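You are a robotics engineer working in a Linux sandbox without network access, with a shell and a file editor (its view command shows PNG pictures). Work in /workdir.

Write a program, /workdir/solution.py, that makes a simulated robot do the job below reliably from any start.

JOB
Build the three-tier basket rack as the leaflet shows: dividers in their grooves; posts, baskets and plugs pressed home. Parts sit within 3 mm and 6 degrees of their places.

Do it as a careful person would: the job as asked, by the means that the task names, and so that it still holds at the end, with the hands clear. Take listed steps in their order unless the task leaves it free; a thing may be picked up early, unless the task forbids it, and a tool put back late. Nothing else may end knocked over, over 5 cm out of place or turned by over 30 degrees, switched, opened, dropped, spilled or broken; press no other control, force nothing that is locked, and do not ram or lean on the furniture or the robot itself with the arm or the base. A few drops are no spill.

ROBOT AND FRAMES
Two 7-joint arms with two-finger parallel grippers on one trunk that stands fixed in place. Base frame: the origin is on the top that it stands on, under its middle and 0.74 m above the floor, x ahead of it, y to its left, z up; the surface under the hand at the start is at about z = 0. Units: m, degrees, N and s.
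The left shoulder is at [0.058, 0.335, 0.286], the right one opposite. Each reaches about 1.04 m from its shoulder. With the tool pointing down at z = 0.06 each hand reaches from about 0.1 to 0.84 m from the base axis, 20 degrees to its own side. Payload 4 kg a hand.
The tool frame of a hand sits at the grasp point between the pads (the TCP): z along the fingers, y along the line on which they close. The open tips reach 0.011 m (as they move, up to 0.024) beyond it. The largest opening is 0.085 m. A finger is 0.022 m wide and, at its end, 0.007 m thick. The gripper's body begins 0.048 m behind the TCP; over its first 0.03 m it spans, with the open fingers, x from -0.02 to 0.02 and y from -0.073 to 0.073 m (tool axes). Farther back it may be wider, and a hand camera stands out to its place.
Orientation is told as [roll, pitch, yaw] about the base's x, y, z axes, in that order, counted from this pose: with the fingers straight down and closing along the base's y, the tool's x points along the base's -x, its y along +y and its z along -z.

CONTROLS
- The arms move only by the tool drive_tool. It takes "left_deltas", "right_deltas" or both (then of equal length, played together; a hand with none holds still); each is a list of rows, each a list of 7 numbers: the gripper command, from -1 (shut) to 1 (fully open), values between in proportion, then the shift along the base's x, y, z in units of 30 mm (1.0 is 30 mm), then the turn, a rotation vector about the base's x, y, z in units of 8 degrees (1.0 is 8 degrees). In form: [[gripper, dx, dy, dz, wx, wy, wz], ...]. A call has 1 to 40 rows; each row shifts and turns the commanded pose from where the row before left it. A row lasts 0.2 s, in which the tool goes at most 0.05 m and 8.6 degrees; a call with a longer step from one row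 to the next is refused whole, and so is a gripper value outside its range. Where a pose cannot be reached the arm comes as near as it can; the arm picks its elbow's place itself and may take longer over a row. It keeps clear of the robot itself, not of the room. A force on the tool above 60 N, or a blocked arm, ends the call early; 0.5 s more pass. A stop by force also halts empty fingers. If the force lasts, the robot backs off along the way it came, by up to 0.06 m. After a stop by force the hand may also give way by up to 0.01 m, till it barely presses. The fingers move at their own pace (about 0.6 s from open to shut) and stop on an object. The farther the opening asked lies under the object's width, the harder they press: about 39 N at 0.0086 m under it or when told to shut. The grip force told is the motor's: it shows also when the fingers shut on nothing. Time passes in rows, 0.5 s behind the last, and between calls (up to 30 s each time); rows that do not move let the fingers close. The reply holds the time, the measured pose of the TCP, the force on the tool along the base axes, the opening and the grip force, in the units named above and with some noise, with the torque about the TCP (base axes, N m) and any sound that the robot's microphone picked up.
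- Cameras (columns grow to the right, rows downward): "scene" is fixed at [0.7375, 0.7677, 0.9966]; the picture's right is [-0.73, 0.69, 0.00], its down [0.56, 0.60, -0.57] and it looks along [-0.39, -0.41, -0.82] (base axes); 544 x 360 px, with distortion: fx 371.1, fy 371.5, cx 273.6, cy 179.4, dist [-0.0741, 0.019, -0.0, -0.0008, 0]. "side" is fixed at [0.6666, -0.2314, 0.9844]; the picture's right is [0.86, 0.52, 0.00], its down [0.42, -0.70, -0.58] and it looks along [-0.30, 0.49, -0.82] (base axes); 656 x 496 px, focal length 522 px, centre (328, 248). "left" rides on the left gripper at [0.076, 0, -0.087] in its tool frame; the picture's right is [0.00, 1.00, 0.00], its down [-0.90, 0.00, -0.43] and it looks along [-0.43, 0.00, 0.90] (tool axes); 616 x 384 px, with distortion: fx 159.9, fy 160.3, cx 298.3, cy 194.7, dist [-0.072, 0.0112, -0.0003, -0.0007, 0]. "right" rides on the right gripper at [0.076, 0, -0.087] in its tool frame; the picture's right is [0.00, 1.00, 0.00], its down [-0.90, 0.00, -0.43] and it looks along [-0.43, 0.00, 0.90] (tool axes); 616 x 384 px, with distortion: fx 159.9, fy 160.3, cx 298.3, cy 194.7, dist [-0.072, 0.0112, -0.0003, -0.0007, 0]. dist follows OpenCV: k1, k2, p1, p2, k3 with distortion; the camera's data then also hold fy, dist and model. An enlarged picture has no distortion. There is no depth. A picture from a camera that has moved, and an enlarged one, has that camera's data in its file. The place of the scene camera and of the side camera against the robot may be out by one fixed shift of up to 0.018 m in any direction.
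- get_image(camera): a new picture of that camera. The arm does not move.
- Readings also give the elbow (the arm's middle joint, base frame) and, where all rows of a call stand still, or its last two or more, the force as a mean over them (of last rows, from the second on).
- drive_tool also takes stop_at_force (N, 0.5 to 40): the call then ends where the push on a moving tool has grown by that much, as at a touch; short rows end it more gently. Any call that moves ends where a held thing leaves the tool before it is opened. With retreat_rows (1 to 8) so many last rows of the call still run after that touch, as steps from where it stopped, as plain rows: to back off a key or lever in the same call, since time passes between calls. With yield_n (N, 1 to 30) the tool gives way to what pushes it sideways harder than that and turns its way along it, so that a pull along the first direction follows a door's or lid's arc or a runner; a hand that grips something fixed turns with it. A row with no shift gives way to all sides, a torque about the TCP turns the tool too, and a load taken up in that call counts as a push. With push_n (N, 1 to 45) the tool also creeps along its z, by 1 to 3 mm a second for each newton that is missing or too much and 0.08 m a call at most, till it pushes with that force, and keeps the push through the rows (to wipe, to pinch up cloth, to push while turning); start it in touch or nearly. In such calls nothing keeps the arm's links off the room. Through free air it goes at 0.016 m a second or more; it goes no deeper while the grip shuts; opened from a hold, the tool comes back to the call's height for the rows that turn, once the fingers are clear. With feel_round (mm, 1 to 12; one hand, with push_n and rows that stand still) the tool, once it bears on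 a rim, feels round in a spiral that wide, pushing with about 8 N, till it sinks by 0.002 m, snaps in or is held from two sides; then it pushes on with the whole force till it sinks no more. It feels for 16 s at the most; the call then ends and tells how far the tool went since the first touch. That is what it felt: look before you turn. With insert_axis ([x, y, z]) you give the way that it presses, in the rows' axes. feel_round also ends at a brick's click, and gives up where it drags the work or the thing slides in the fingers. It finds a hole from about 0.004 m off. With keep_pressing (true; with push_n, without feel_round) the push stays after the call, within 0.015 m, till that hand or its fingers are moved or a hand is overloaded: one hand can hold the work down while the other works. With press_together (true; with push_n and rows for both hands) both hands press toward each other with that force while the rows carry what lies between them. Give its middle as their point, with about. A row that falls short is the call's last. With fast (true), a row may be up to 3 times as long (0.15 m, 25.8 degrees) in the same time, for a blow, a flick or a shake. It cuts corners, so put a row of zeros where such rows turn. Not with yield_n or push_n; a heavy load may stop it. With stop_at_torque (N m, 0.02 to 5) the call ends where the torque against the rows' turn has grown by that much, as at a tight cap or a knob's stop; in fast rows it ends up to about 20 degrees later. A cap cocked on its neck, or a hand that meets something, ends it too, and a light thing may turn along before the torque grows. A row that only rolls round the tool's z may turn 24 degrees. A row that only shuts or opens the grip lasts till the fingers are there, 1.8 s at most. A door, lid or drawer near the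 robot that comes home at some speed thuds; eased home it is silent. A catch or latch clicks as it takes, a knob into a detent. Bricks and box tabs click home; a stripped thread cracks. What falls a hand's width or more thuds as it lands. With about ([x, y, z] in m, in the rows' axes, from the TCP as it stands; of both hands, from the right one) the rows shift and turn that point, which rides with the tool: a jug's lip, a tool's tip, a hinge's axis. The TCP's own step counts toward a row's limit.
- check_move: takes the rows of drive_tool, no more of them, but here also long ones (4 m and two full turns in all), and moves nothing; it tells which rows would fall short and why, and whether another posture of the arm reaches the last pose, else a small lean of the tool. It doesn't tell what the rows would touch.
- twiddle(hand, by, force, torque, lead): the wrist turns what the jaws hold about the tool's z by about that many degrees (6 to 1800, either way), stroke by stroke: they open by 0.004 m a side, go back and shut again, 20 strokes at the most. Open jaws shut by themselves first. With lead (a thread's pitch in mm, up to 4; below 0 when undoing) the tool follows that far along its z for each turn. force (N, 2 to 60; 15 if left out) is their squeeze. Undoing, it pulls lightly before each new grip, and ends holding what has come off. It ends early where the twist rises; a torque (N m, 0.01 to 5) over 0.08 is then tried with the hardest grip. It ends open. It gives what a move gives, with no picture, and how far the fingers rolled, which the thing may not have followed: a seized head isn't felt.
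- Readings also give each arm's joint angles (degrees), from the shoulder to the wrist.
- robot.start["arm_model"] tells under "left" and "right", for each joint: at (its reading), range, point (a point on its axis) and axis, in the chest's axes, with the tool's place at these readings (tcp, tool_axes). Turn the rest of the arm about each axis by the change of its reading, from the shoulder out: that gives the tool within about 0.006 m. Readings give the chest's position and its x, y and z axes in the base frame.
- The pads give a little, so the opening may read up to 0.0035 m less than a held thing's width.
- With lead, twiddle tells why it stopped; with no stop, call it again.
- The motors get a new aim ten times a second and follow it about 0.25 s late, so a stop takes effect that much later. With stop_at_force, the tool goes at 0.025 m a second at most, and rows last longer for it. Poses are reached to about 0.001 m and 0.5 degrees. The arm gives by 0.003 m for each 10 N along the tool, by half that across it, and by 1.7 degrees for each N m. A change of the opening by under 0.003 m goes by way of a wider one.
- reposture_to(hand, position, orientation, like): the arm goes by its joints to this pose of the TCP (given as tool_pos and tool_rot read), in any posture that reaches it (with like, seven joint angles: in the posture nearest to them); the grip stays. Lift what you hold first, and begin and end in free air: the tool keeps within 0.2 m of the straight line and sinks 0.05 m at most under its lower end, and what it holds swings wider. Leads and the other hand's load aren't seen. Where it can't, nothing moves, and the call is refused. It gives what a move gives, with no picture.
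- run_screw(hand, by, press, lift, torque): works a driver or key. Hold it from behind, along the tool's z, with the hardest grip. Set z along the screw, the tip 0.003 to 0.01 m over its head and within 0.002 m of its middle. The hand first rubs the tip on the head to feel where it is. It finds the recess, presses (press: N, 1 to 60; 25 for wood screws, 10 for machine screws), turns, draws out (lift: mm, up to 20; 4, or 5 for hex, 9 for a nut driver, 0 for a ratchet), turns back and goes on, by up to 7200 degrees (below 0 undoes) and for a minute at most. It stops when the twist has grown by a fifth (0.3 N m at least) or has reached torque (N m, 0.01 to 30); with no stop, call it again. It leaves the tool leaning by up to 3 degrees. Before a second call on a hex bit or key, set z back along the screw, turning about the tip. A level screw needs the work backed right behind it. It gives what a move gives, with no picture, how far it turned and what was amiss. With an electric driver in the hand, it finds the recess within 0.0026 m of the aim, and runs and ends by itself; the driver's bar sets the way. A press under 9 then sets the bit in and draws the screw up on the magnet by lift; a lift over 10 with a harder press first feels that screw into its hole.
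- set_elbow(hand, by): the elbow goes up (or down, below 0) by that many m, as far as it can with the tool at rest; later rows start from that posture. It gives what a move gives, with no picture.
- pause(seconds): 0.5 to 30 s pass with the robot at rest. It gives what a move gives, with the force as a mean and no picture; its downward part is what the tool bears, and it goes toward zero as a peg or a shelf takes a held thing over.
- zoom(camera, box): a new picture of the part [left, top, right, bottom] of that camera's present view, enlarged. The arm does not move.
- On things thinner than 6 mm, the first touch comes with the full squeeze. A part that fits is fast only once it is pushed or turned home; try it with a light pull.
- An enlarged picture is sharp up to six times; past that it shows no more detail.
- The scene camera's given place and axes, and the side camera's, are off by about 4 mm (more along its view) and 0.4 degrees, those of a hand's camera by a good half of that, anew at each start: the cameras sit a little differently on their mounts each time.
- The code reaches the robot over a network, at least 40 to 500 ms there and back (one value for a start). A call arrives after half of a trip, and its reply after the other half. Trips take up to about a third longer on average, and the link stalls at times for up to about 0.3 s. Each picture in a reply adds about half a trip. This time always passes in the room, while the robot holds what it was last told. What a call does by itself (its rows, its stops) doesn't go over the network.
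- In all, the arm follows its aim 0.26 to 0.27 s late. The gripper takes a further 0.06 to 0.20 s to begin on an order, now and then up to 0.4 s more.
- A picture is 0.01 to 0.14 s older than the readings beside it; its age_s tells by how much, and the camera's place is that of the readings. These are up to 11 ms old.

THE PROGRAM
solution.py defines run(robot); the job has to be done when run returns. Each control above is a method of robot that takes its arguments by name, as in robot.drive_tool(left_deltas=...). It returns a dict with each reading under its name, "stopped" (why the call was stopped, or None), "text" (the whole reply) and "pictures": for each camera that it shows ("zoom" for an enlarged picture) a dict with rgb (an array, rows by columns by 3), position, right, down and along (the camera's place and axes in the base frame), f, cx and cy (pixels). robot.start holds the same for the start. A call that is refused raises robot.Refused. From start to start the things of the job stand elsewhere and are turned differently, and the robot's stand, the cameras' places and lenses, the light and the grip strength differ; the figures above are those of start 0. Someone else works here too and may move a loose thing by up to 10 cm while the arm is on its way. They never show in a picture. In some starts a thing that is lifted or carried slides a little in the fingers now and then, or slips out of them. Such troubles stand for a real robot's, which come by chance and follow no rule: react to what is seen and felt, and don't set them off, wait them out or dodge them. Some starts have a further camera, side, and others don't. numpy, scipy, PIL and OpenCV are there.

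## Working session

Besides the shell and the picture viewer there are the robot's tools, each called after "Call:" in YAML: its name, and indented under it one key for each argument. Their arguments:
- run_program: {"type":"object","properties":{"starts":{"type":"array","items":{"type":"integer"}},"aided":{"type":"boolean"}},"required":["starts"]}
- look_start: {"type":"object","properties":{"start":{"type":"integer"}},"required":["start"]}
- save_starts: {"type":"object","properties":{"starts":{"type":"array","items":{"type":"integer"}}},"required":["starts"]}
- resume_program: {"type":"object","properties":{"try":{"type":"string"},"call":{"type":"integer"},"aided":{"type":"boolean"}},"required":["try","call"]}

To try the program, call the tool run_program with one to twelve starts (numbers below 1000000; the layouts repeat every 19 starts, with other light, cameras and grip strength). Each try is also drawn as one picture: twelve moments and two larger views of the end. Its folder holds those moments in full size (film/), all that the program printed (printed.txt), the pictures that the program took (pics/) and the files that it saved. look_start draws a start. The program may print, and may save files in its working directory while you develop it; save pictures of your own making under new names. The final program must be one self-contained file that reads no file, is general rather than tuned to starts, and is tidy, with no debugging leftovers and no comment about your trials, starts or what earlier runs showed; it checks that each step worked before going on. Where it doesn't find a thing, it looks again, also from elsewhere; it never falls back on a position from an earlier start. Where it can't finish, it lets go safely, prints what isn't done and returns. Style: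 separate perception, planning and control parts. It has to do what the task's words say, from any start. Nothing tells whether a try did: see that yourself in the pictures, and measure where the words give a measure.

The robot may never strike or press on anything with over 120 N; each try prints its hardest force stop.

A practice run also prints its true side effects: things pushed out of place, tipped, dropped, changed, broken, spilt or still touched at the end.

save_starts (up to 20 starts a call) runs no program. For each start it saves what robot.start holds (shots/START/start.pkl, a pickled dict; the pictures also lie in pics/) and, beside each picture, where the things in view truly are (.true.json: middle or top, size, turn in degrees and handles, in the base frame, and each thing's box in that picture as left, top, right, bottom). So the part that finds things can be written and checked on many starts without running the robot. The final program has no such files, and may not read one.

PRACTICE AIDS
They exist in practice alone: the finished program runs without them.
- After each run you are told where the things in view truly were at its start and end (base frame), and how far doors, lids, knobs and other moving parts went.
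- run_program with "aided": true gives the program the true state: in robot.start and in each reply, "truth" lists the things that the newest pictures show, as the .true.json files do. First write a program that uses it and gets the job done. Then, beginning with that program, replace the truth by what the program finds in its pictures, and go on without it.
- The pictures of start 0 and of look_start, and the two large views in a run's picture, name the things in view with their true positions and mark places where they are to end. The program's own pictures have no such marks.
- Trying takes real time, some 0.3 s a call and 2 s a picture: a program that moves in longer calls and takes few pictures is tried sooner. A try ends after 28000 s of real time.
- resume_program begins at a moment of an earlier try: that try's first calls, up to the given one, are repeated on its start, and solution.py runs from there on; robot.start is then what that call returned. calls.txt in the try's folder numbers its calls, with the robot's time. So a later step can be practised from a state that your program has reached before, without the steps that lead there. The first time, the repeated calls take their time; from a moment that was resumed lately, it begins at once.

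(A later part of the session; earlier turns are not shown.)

```bash
cd /workdir && wc -l src/*.py && ls dev runs | head -100
```

```text
   120 src/00_head.py
   170 src/10_kit.py
   265 src/20_perception.py
   359 src/25_edges.py
   698 src/30_planning.py
   244 src/40_control.py
   245 src/50_scout.py
   377 src/60_job.py
  2478 total
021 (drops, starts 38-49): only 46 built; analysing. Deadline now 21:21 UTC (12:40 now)
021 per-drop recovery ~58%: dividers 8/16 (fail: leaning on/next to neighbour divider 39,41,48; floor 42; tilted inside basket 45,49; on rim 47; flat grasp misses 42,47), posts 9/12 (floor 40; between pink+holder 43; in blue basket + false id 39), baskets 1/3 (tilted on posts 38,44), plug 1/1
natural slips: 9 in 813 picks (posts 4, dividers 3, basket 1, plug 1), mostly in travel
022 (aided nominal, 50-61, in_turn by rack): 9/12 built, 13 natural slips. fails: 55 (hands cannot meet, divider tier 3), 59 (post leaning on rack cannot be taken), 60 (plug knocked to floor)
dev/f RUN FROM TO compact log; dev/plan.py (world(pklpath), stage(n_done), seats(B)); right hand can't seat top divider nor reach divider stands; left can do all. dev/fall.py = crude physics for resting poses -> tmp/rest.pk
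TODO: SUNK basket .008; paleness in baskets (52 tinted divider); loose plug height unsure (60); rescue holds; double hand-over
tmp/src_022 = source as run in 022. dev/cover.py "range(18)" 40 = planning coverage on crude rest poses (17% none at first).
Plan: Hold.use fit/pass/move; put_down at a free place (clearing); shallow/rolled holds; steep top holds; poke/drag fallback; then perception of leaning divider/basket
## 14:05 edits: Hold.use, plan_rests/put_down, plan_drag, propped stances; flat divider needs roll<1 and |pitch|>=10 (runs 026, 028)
dev:
build
cover.py
debug.py
drops.py
e1.py
e2.py
ed.py
ev
f
fake.py
fake2.py
fall.py
geo1.py
geo2.py
geo3.py
geo4.py
geo5.py
kin.py
kin_only.py
lg
lg2
lib0.py
mm
off.py
plan.py
plancase.py
s1.py
tags
why.py
x_flat.py
xb.py

runs:
002_start7
003_start7
004_start0
005_start0
006_start0
007_start0
008_start0
008_start3
009_start0
009_start3
009_start5
009_start7
010_start0
010_start3
011_start15
011_start3
011_start5
011_start7
012_start0
012_start1
012_start10
012_start11
012_start12
012_start13
012_start14
012_start2
012_start4
012_start6
012_start8
012_start9
013_start0
013_start1
013_start10
013_start11
013_start2
013_start9
014_start1
015_start3
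016_start10
016_start12
016_start13
016_start16
016_start17
016_start18
016_start4
016_start5
016_start6
016_start7
016_start8
016_start9
017_start0
017_start1
017_start12
017_start14
017_start16
017_start17
017_start18
017_start2
017_start3
017_start4
017_start8
017_start9
018_start21
018_start23
018_start24
018_start25
```

```bash
cd /workdir && cat src/60_job.py
```

```text
# ======================================================================================
# The job
# ======================================================================================

class Builder:
    """Takes the leaflet's steps."""

    # How far above its seat a part is clear of it, and how high it may seem when it is in: a divider may have slid in the fingers.
    CLEAR = {"post": 0.019, "plug": 0.0175, "basket": 0.017, "divider": HOVER["divider"]}
    SUNK = {"post": 0.005, "plug": 0.005, "basket": 0.008, "divider": 0.029}
    MOST_FAILURES = 12

    def __init__(self, robot):
        self.workshop = Workshop()
        self.station = Station(robot, self.workshop)
        self.scout = Scout(self.station, self.workshop)
        self.steps = leaflet()
        self.slots = [slot for step in self.steps for slot in step]
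        self.loss = None

    @property
    def due_slots(self):
        """The open slots of the first step that is not done."""
        return next(filter(None, ([slot for slot in step if not slot.done] for step in self.steps)), [])

    @property
    def loaded_arm(self):
        return next((arm for arm in self.station.arms.values() if arm.load), None)

    def seat_of(self, slot):
        return self.workshop.basket(slot.base).pose @ slot.pose

    def build(self):
        self.scout.survey()
        failures = Counter()
        while slots := self.due_slots:
            try:
                self.advance(slots)
            except Trouble as trouble:
                print(f"{slots[0].name}: {trouble}")
                failures[slots[0].name] += 1
                if failures[slots[0].name] > self.MOST_FAILURES:
                    raise Hopeless("a step keeps failing") from trouble
                if self.loaded_arm:
                    self.loaded_arm.load.doubts += 1
                elif isinstance(trouble, Lost):
                    self.workshop.parts.remove(trouble.part)
                    self.loss = trouble

    def advance(self, slots):
        """Does what is next for the open slots. A part with which the hand keeps failing is put down, and looked at anew."""
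        if self.loss:
            self.find_again(slots)
        elif self.loaded_arm and self.loaded_arm.load.doubts > 2:
            raise Lost(self.put_down(self.loaded_arm), "was put down")
        elif any(slot.part for slot in slots):
            self.secure(next(slot for slot in slots if slot.part))
        else:
            self.fill_one(slots)

    def find_again(self, slots):
        """Looks for the lost part, which may have dropped into a slot."""
        seats = [self.seat_of(slot) for slot in slots]
        part = self.scout.find(self.loss.part.kind, self.loss.part.colour, self.loss.place, seats)
        self.loss = None
        for slot, seat in zip(slots, seats):
            if part and has_entered(part.kind, part.pose, seat):
                slot.part = part

    def fill_one(self, slots):
        kind, colour, base = slots[0].kind, slots[0].colour, self.workshop.basket(slots[0].base)
        seats = [self.seat_of(slot) for slot in slots]
        if not self.loaded_arm:
            hand, grasp = self.choose_grasp(kind, colour, seats)
            if kind == "basket" and grasp.part.pose[2, 3] < base.pose[2, 3] + BASKET_HEIGHT:
                self.check_tier(slots[0], hand, grasp)
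            self.fetch(hand, grasp, seats)
        if self.loaded_arm.load.hold.use != "fit":
            self.hand_over(self.loaded_arm, seats)
        self.insert(self.loaded_arm, *self.bring(self.loaded_arm, base, slots))

    def check_tier(self, slot, hand, grasp):
        """Looks whether the tier under a basket's slot is whole, and aims the slot at the tops of its posts. The hand looks
        turned as it will hold the basket, so that its camera errs alike both times. If the basket had gone astray, it may
        have struck the dividers."""
        arm, base = self.station.arms[hand], self.workshop.basket(slot.base)
        posts, dividers = ([below for below in self.slots if (below.base, below.kind) == (slot.base, kind)] for kind in ("post", "divider"))
        load = Load(grasp.part, inverse(grasp.hold.pose), grasp.hold)
        plan = plan_seat(arm.planner, grasp.posture, load, [self.seat_of(slot)])
        poses = self.scout.measure_posts(base, [post.pose for post in posts], hand, plan and yaw_of(plan[1] @ grasp.hold.pose))
        poses += [self.scout.inspect("divider", "", self.seat_of(divider)) for divider in dividers if grasp.part.examined]
        for below, pose in zip(posts + dividers, poses):
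            below.done = pose is not None and is_home(below.kind, pose, self.seat_of(below))
        if not all(below.done for below in posts + dividers):
            raise Trouble("a part under it is no longer home")
        slot.pose = fit_on_points(pose_of(TIER * UP), SOCKETS, transform(inverse(base.pose), np.array(poses)[:4, :3, 3]))

    # --- Taking a part ---

    def plan_taking(self, part, seats, most=np.inf):
        """The hand and grasp that suit a part best, or None."""
        grasps = {}
        for hand, arm in self.station.arms.items():
            passing = PASSING if lean_of(part.pose) > 12 and can_seat(self.station.other(hand).planner, part, seats) else DETOUR
            grasps[hand] = plan_grasp(arm.planner.alone(), arm.posture, part, seats, passing=passing, most=most)
        return self.station.handiest(grasps, 0.6)

    def choose_grasp(self, kind, colour, seats):
        """The hand and grasp for one of the loose parts. If none can be taken, one is drawn into the open."""
        if not self.workshop.loose(kind, colour) and not self.scout.find(kind, colour, None, seats):
            raise Hopeless(f"a {colour or 'further'} {kind} is not to be seen")
        for part in self.workshop.in_turn(kind, colour):
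            if plan := self.plan_taking(part, seats):
                return plan
            if part.examined and kind != "basket" and self.drag(part):
                raise Lost(part, "was drawn into the open")
        raise Lost(part, "cannot be taken where it is thought to be")

    def touch(self, hand, stroke, beyond):
        """Brings a shut finger's tip down on a part; gives the arm, and whether it met the part before it was so far beyond."""
        arm = self.station.use(hand)
        arm.set_opening(0)
        arm.travel(shifted(stroke.pose, stroke.retreat), stroke.posture)
        return arm, arm.probe(-stroke.retreat - beyond * unit(stroke.retreat), 3)

    def drag(self, part):
        """Draws a part along under a finger tip; tells whether a hand could get at it."""
        plan = self.station.handiest({hand: plan_drag(arm.planner.alone(), arm.posture, part) for hand, arm in self.station.arms.items()})
        if plan:
            (arm, _), stroke = self.touch(*plan, 0.004), plan[1]
            arm.wipe(stroke.shift, 3)
            arm.glide(stroke.retreat)
            arm.planner.shunned.append(stroke.pose)
        return bool(plan)

    def approach(self, hand, grasp, aside=0.0):
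        """Brings the open hand to where it starts for a grasp, or so far beside that; gives the arm."""
        arm = self.station.use(hand)
        arm.set_opening(grasp.hold.opening)
        above = shifted(grasp.pose, grasp.retreat + aside * grasp.pose[:3, 1])
        arm.travel(above, arm.linkage.solve(above, near=grasp.posture)[0][0])
        return arm

    def fetch(self, hand, grasp, seats):
        """Takes and lifts a loose part, after a last look at it. Plugs may stand so close together that the grasp depends on that look."""
        part, kind = grasp.part, grasp.part.kind
        arm = self.approach(hand, grasp, 0.06 * (kind == "divider" and not part.examined))
        if not part.examined and not self.scout.confirm(hand, part):
            raise Lost(part, "is not where it was seen")
        plugs = [plug for plug in self.workshop.loose("plug") if plug is not part and gap_between(plug.pose, grasp.pose) < 0.07]
        if [plug for plug in plugs if self.scout.confirm(hand, plug)]:
            grasp = plan_grasp(arm.planner, arm.posture, part, seats) or grasp
            self.approach(hand, grasp)
        part.examined = False
        load = self.grip(arm, grasp)
        arm.load, start = load, arm.pose
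        if arm.probe(grasp.retreat, 12):
            arm.probe((start - arm.pose)[:3, 3], 4)
            self.let_go(arm, load.taken_from, False)
            raise Lost(part, "does not come free")

    def grip(self, arm, grasp):
        """Moves the open fingers round a part and shuts them on it; gives the load."""
        hold, way = grasp.hold, -unit(grasp.retreat)
        arm.move_to(shifted(grasp.pose, grasp.retreat))
        goal = shifted(grasp.pose, -0.008 * hold.feels * way)
        arm.probe((goal - arm.pose)[:3, 3], 6)
        blocked = (goal - arm.pose)[:3, 3] @ way > 0.003
        if not blocked:
            if gap_between(goal, arm.pose) > 0.0012:
                arm.move_to(goal)
            if hold.feels:
                arm.probe(0.012 * way, 2.5)
            arm.set_opening(0)
        if blocked or abs(arm.opening - hold.width) > min(0.004, 0.6 * hold.width):
            width = arm.opening
            arm.planner.shunned.append(grasp.pose)
            arm.set_opening(hold.opening)
            arm.glide(grasp.retreat)
            raise Lost(grasp.part, "was missed: the fingers " + ("met something" if blocked else f"shut at {width * 1000:.0f} mm"))
        miss = (inverse(arm.pose) @ grasp.pose)[:3, 3] * (1, 0, 1)
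        return Load(grasp.part, shifted(inverse(hold.pose), miss), hold, int(lean_of(grasp.part.pose) > 2), grasp.part.pose @ grasp.turn)

    def hand_over(self, giver, seats):
        """Passes a part that was picked up from a fall to the other hand, which takes it by its top.
        Each try holds the part out in another way. A part that cannot be passed on is put down in the open."""
        taker, load = self.station.other(giver.hand), giver.load
        self.station.use(giver.hand)
        offer = (load.hold.use == "pass" and can_seat(taker.planner, load.part, seats)
                 and plan_offer(giver.planner, taker.planner, giver.posture, taker.posture, load, seats))
        if not offer:
            raise Lost(self.put_down(giver), "was moved into the open")
        giver.planner.shunned.append(offer[0])
        giver.travel(*offer)
        self.scout.measure_load(giver)
        grasp = plan_grasp(self.station.mind(taker.hand).planner, taker.posture, load.part, seats, True)
        if grasp is None:
            raise Trouble(f"the {taker.hand} hand cannot get at the {load.part.name}")
        taker.set_opening(grasp.hold.opening)
        taker.travel(shifted(grasp.pose, grasp.retreat), grasp.posture)
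        taken = self.grip(taker, grasp)
        giver.load, taker.load = None, replace(taken, doubts=1)
        giver.set_opening(load.hold.opening)
        giver.glide(-0.06 * giver.pose[:3, 2])

    # --- Putting it in ---

    def bring(self, arm, base, slots):
        """Carries the load above one of the slots; gives that slot and the part's pose in it."""
        kind = arm.load.part.kind
        for _ in range(3):
            plan = plan_seat(self.station.use(arm.hand).planner, arm.posture, arm.load, [self.seat_of(slot) for slot in slots])
            if plan is None:
                raise Lost(self.put_down(arm), f"cannot be brought to its place by the {arm.hand} hand")
            which, seat, posture = plan
            local, before = inverse(base.pose) @ seat, arm.load.pose
            arm.travel(shifted(seat @ inverse(before), HOVER[kind] * UP), posture)
            self.scout.measure_load(arm)
            if angle_between(before, arm.load.pose) < 5:
                break
        if kind != "basket":
            self.scout.measure_basket(base, self.station.cameras[arm.hand].view(transform(base.pose, HOLES), 2))
        return slots[which], base.pose @ local

    def touch_down(self, arm):
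        return arm.probe(-(self.CLEAR[arm.load.part.kind] + 0.008) * UP, 4)

    def goes_in(self, arm, seat, snaps):
        """Lowers the load onto its place in the rack, and tells whether it is in. A basket is rubbed round on the posts
        until it sinks; a post or plug is pressed."""
        kind = arm.load.part.kind
        if kind == "basket":
            arm.push_down(3)
            for radius in (0.0015, 0.0025, 0.0035):
                if arm.load_pose[2, 3] - seat[2, 3] > 0.005:
                    arm.rub(radius, 3)
            self.scout.measure_load(arm)
        elif not self.touch_down(arm):
            return False
        elif kind != "divider":
            arm.push_down(14)
        return self.station.link.snaps > snaps or misplacement(kind, arm.load_pose, seat)[1] < self.SUNK[kind]

    def feel_into(self, arm, seat, doubts, goes_in):
        """Tries the load at a seat and round it until it goes in, or is caught there; tells whether it did."""
        kind = arm.load.part.kind
        for offset in search_pattern(kind, seat, doubts):
            start = shifted(seat @ inverse(arm.load.pose), offset + self.CLEAR[kind] * UP)
            arm.move_to(start, 0.0007)
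            if goes_in() or arm.probe((start - arm.pose)[2, 3] * UP, 8):
                return True
        arm.glide((HOVER[kind] - self.CLEAR[kind]) * UP)
        return False

    def insert(self, arm, slot, seat):
        """Sets the load into its place and lets go of it there. Only what has snapped home is done with."""
        snaps = self.station.link.snaps
        if not self.feel_into(arm, seat, arm.load.doubts, lambda: self.goes_in(arm, seat, snaps)):
            raise Trouble(f"the {arm.load.part.name} did not go in")
        slot.part = self.let_go(arm, seat, True)
        slot.done = slot.kind in ("post", "plug") and self.station.link.snaps > snaps

    def let_go(self, arm, pose, fitted):
        part, hold, arm.load = arm.load.part, arm.load.hold, None
        part.pose, part.fitted = pose, fitted
        arm.set_opening(hold.opening)
        arm.glide(HOVER[part.kind] * UP)
        return part

    def secure(self, slot):
        """Makes sure by sight and by pressing on it that the part in a slot is home."""
        part, height = slot.part, np.inf
        kind, seat = part.kind, turned_like(part.kind, self.seat_of(slot), part.pose)
        for _ in range(4):
            pose = self.scout.inspect(kind, part.colour, seat)
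            slot.part, part.fitted = None, False
            if pose is None:
                raise Lost(part, "is not in its place")
            part.pose, part.examined = pose, True
            if not has_entered(kind, pose, seat):
                break
            if (height < 0.0015 and lean_of(pose) < 1.5) or (is_home(kind, pose, seat) and (height < 0.004 or kind == "divider")):
                part.pose, part.fitted, part.examined = shifted(seat, (pose - seat)[:3, 3] * (1, 1, 0)), True, False
                slot.part, slot.done = part, True
                return
            if kind == "post" and lean_of(pose) > 1.5:
                self.set_straight(part, seat)
            height = self.press(part, seat[2, 3] - pose[2, 3], self.workshop.basket(slot.base))
        raise Trouble(f"the {part.name} is not home")

    def set_straight(self, post, seat):
        """Grips a post that leans in its socket, and stands it upright."""
        plan = self.plan_taking(post, [seat])
        if plan is None:
            raise Trouble("no hand can get at a post that leans")
        arm, grasp = self.approach(*plan), plan[1]
        load = self.grip(arm, grasp)
        post.pose = level_pose((*seat[:2, 3], post.pose[2, 3]), yaw_of(post.pose @ grasp.turn))
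        try:
            arm.move_to(post.pose @ inverse(load.pose))
        finally:
            arm.set_opening(grasp.hold.opening)
            arm.glide(grasp.retreat)

    def press(self, part, sink, base):
        """Presses a finger tip on the middle of a part that should sink by so much; gives how far it stayed above that."""
        place = transform(part.pose, (0, 0, FLOOR_LEVEL if part.kind == "basket" else 0))
        plan = self.station.handiest({hand: plan_press(arm.planner.alone(), arm.posture, place, [part, base])
                                      for hand, arm in self.station.arms.items()})
        if plan is None:
            raise Trouble(f"no hand reaches the top of the {part.name}")
        (arm, touched), stroke = self.touch(*plan, 0.004 - sink), plan[1]
        if touched:
            arm.push_down(14)
        height = arm.pose[2, 3] - stroke.pose[2, 3] - sink
        arm.glide(stroke.retreat + 0.02 * UP)
        return height if touched else np.inf

    # --- Letting go without a result ---

    def suits(self, arm, pose):
        """Whether the load could be taken straight to a slot if it rested at the pose."""
        arm.load.part.pose = pose
        plan = self.plan_taking(arm.load.part, [self.seat_of(slot) for slot in self.due_slots], DETOUR)
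        arm.load.part.pose = arm.load_pose
        return plan is not None

    def put_down(self, arm):
        """Sets the load into a holder or on the board, if it can be where it is easily taken again."""
        kind, planner = arm.load.part.kind, self.station.use(arm.hand).planner
        rests = list(plan_rests(planner, arm.posture, arm.load))
        for pose, posture, in_holder in itertools.chain((rest for rest in rests if self.suits(arm, settled(kind, rest[0]))), rests):
            if planner.route(arm.posture, posture, arm.opening, arm.load):
                arm.travel(shifted(pose @ inverse(arm.load.pose), HOVER[kind] * UP), posture)
                if not in_holder:
                    arm.probe(-(HOVER[kind] + 0.008) * UP, 3)
                elif not self.feel_into(arm, pose, 2, lambda: self.touch_down(arm) and (arm.load_pose - pose)[2, 3] < self.SUNK[kind]):
                    continue
                return self.let_go(arm, pose, False)
        raise Trouble(f"there is no place to put the {arm.load.part.name} down")

    def lower(self, arm):
        """Lowers the load where it is, until something bears it."""
        for _ in range(4):
            if arm.probe(-0.12 * UP, 4):
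                break
        self.let_go(arm, arm.load_pose, False)

    def finish(self):
        """Leaves both hands empty and clear of the work."""
        for release in (self.put_down, self.lower):
            if self.loaded_arm:
                with reporting():
                    release(self.loaded_arm)
        for hand in HANDS:
            with reporting():
                self.station.park(hand)


@contextmanager
def reporting():
    try:
        yield
    except (Trouble, Hopeless) as trouble:
        print(f"Stopped: {trouble}.")


def run(robot):
    builder = Builder(robot)
    with reporting():
        builder.build()
    builder.finish()
    for slot in builder.slots:
        if not slot.done:
            print(f"Not done: the {slot.name}.")
    if not builder.due_slots:
        print("The rack is built.")
```

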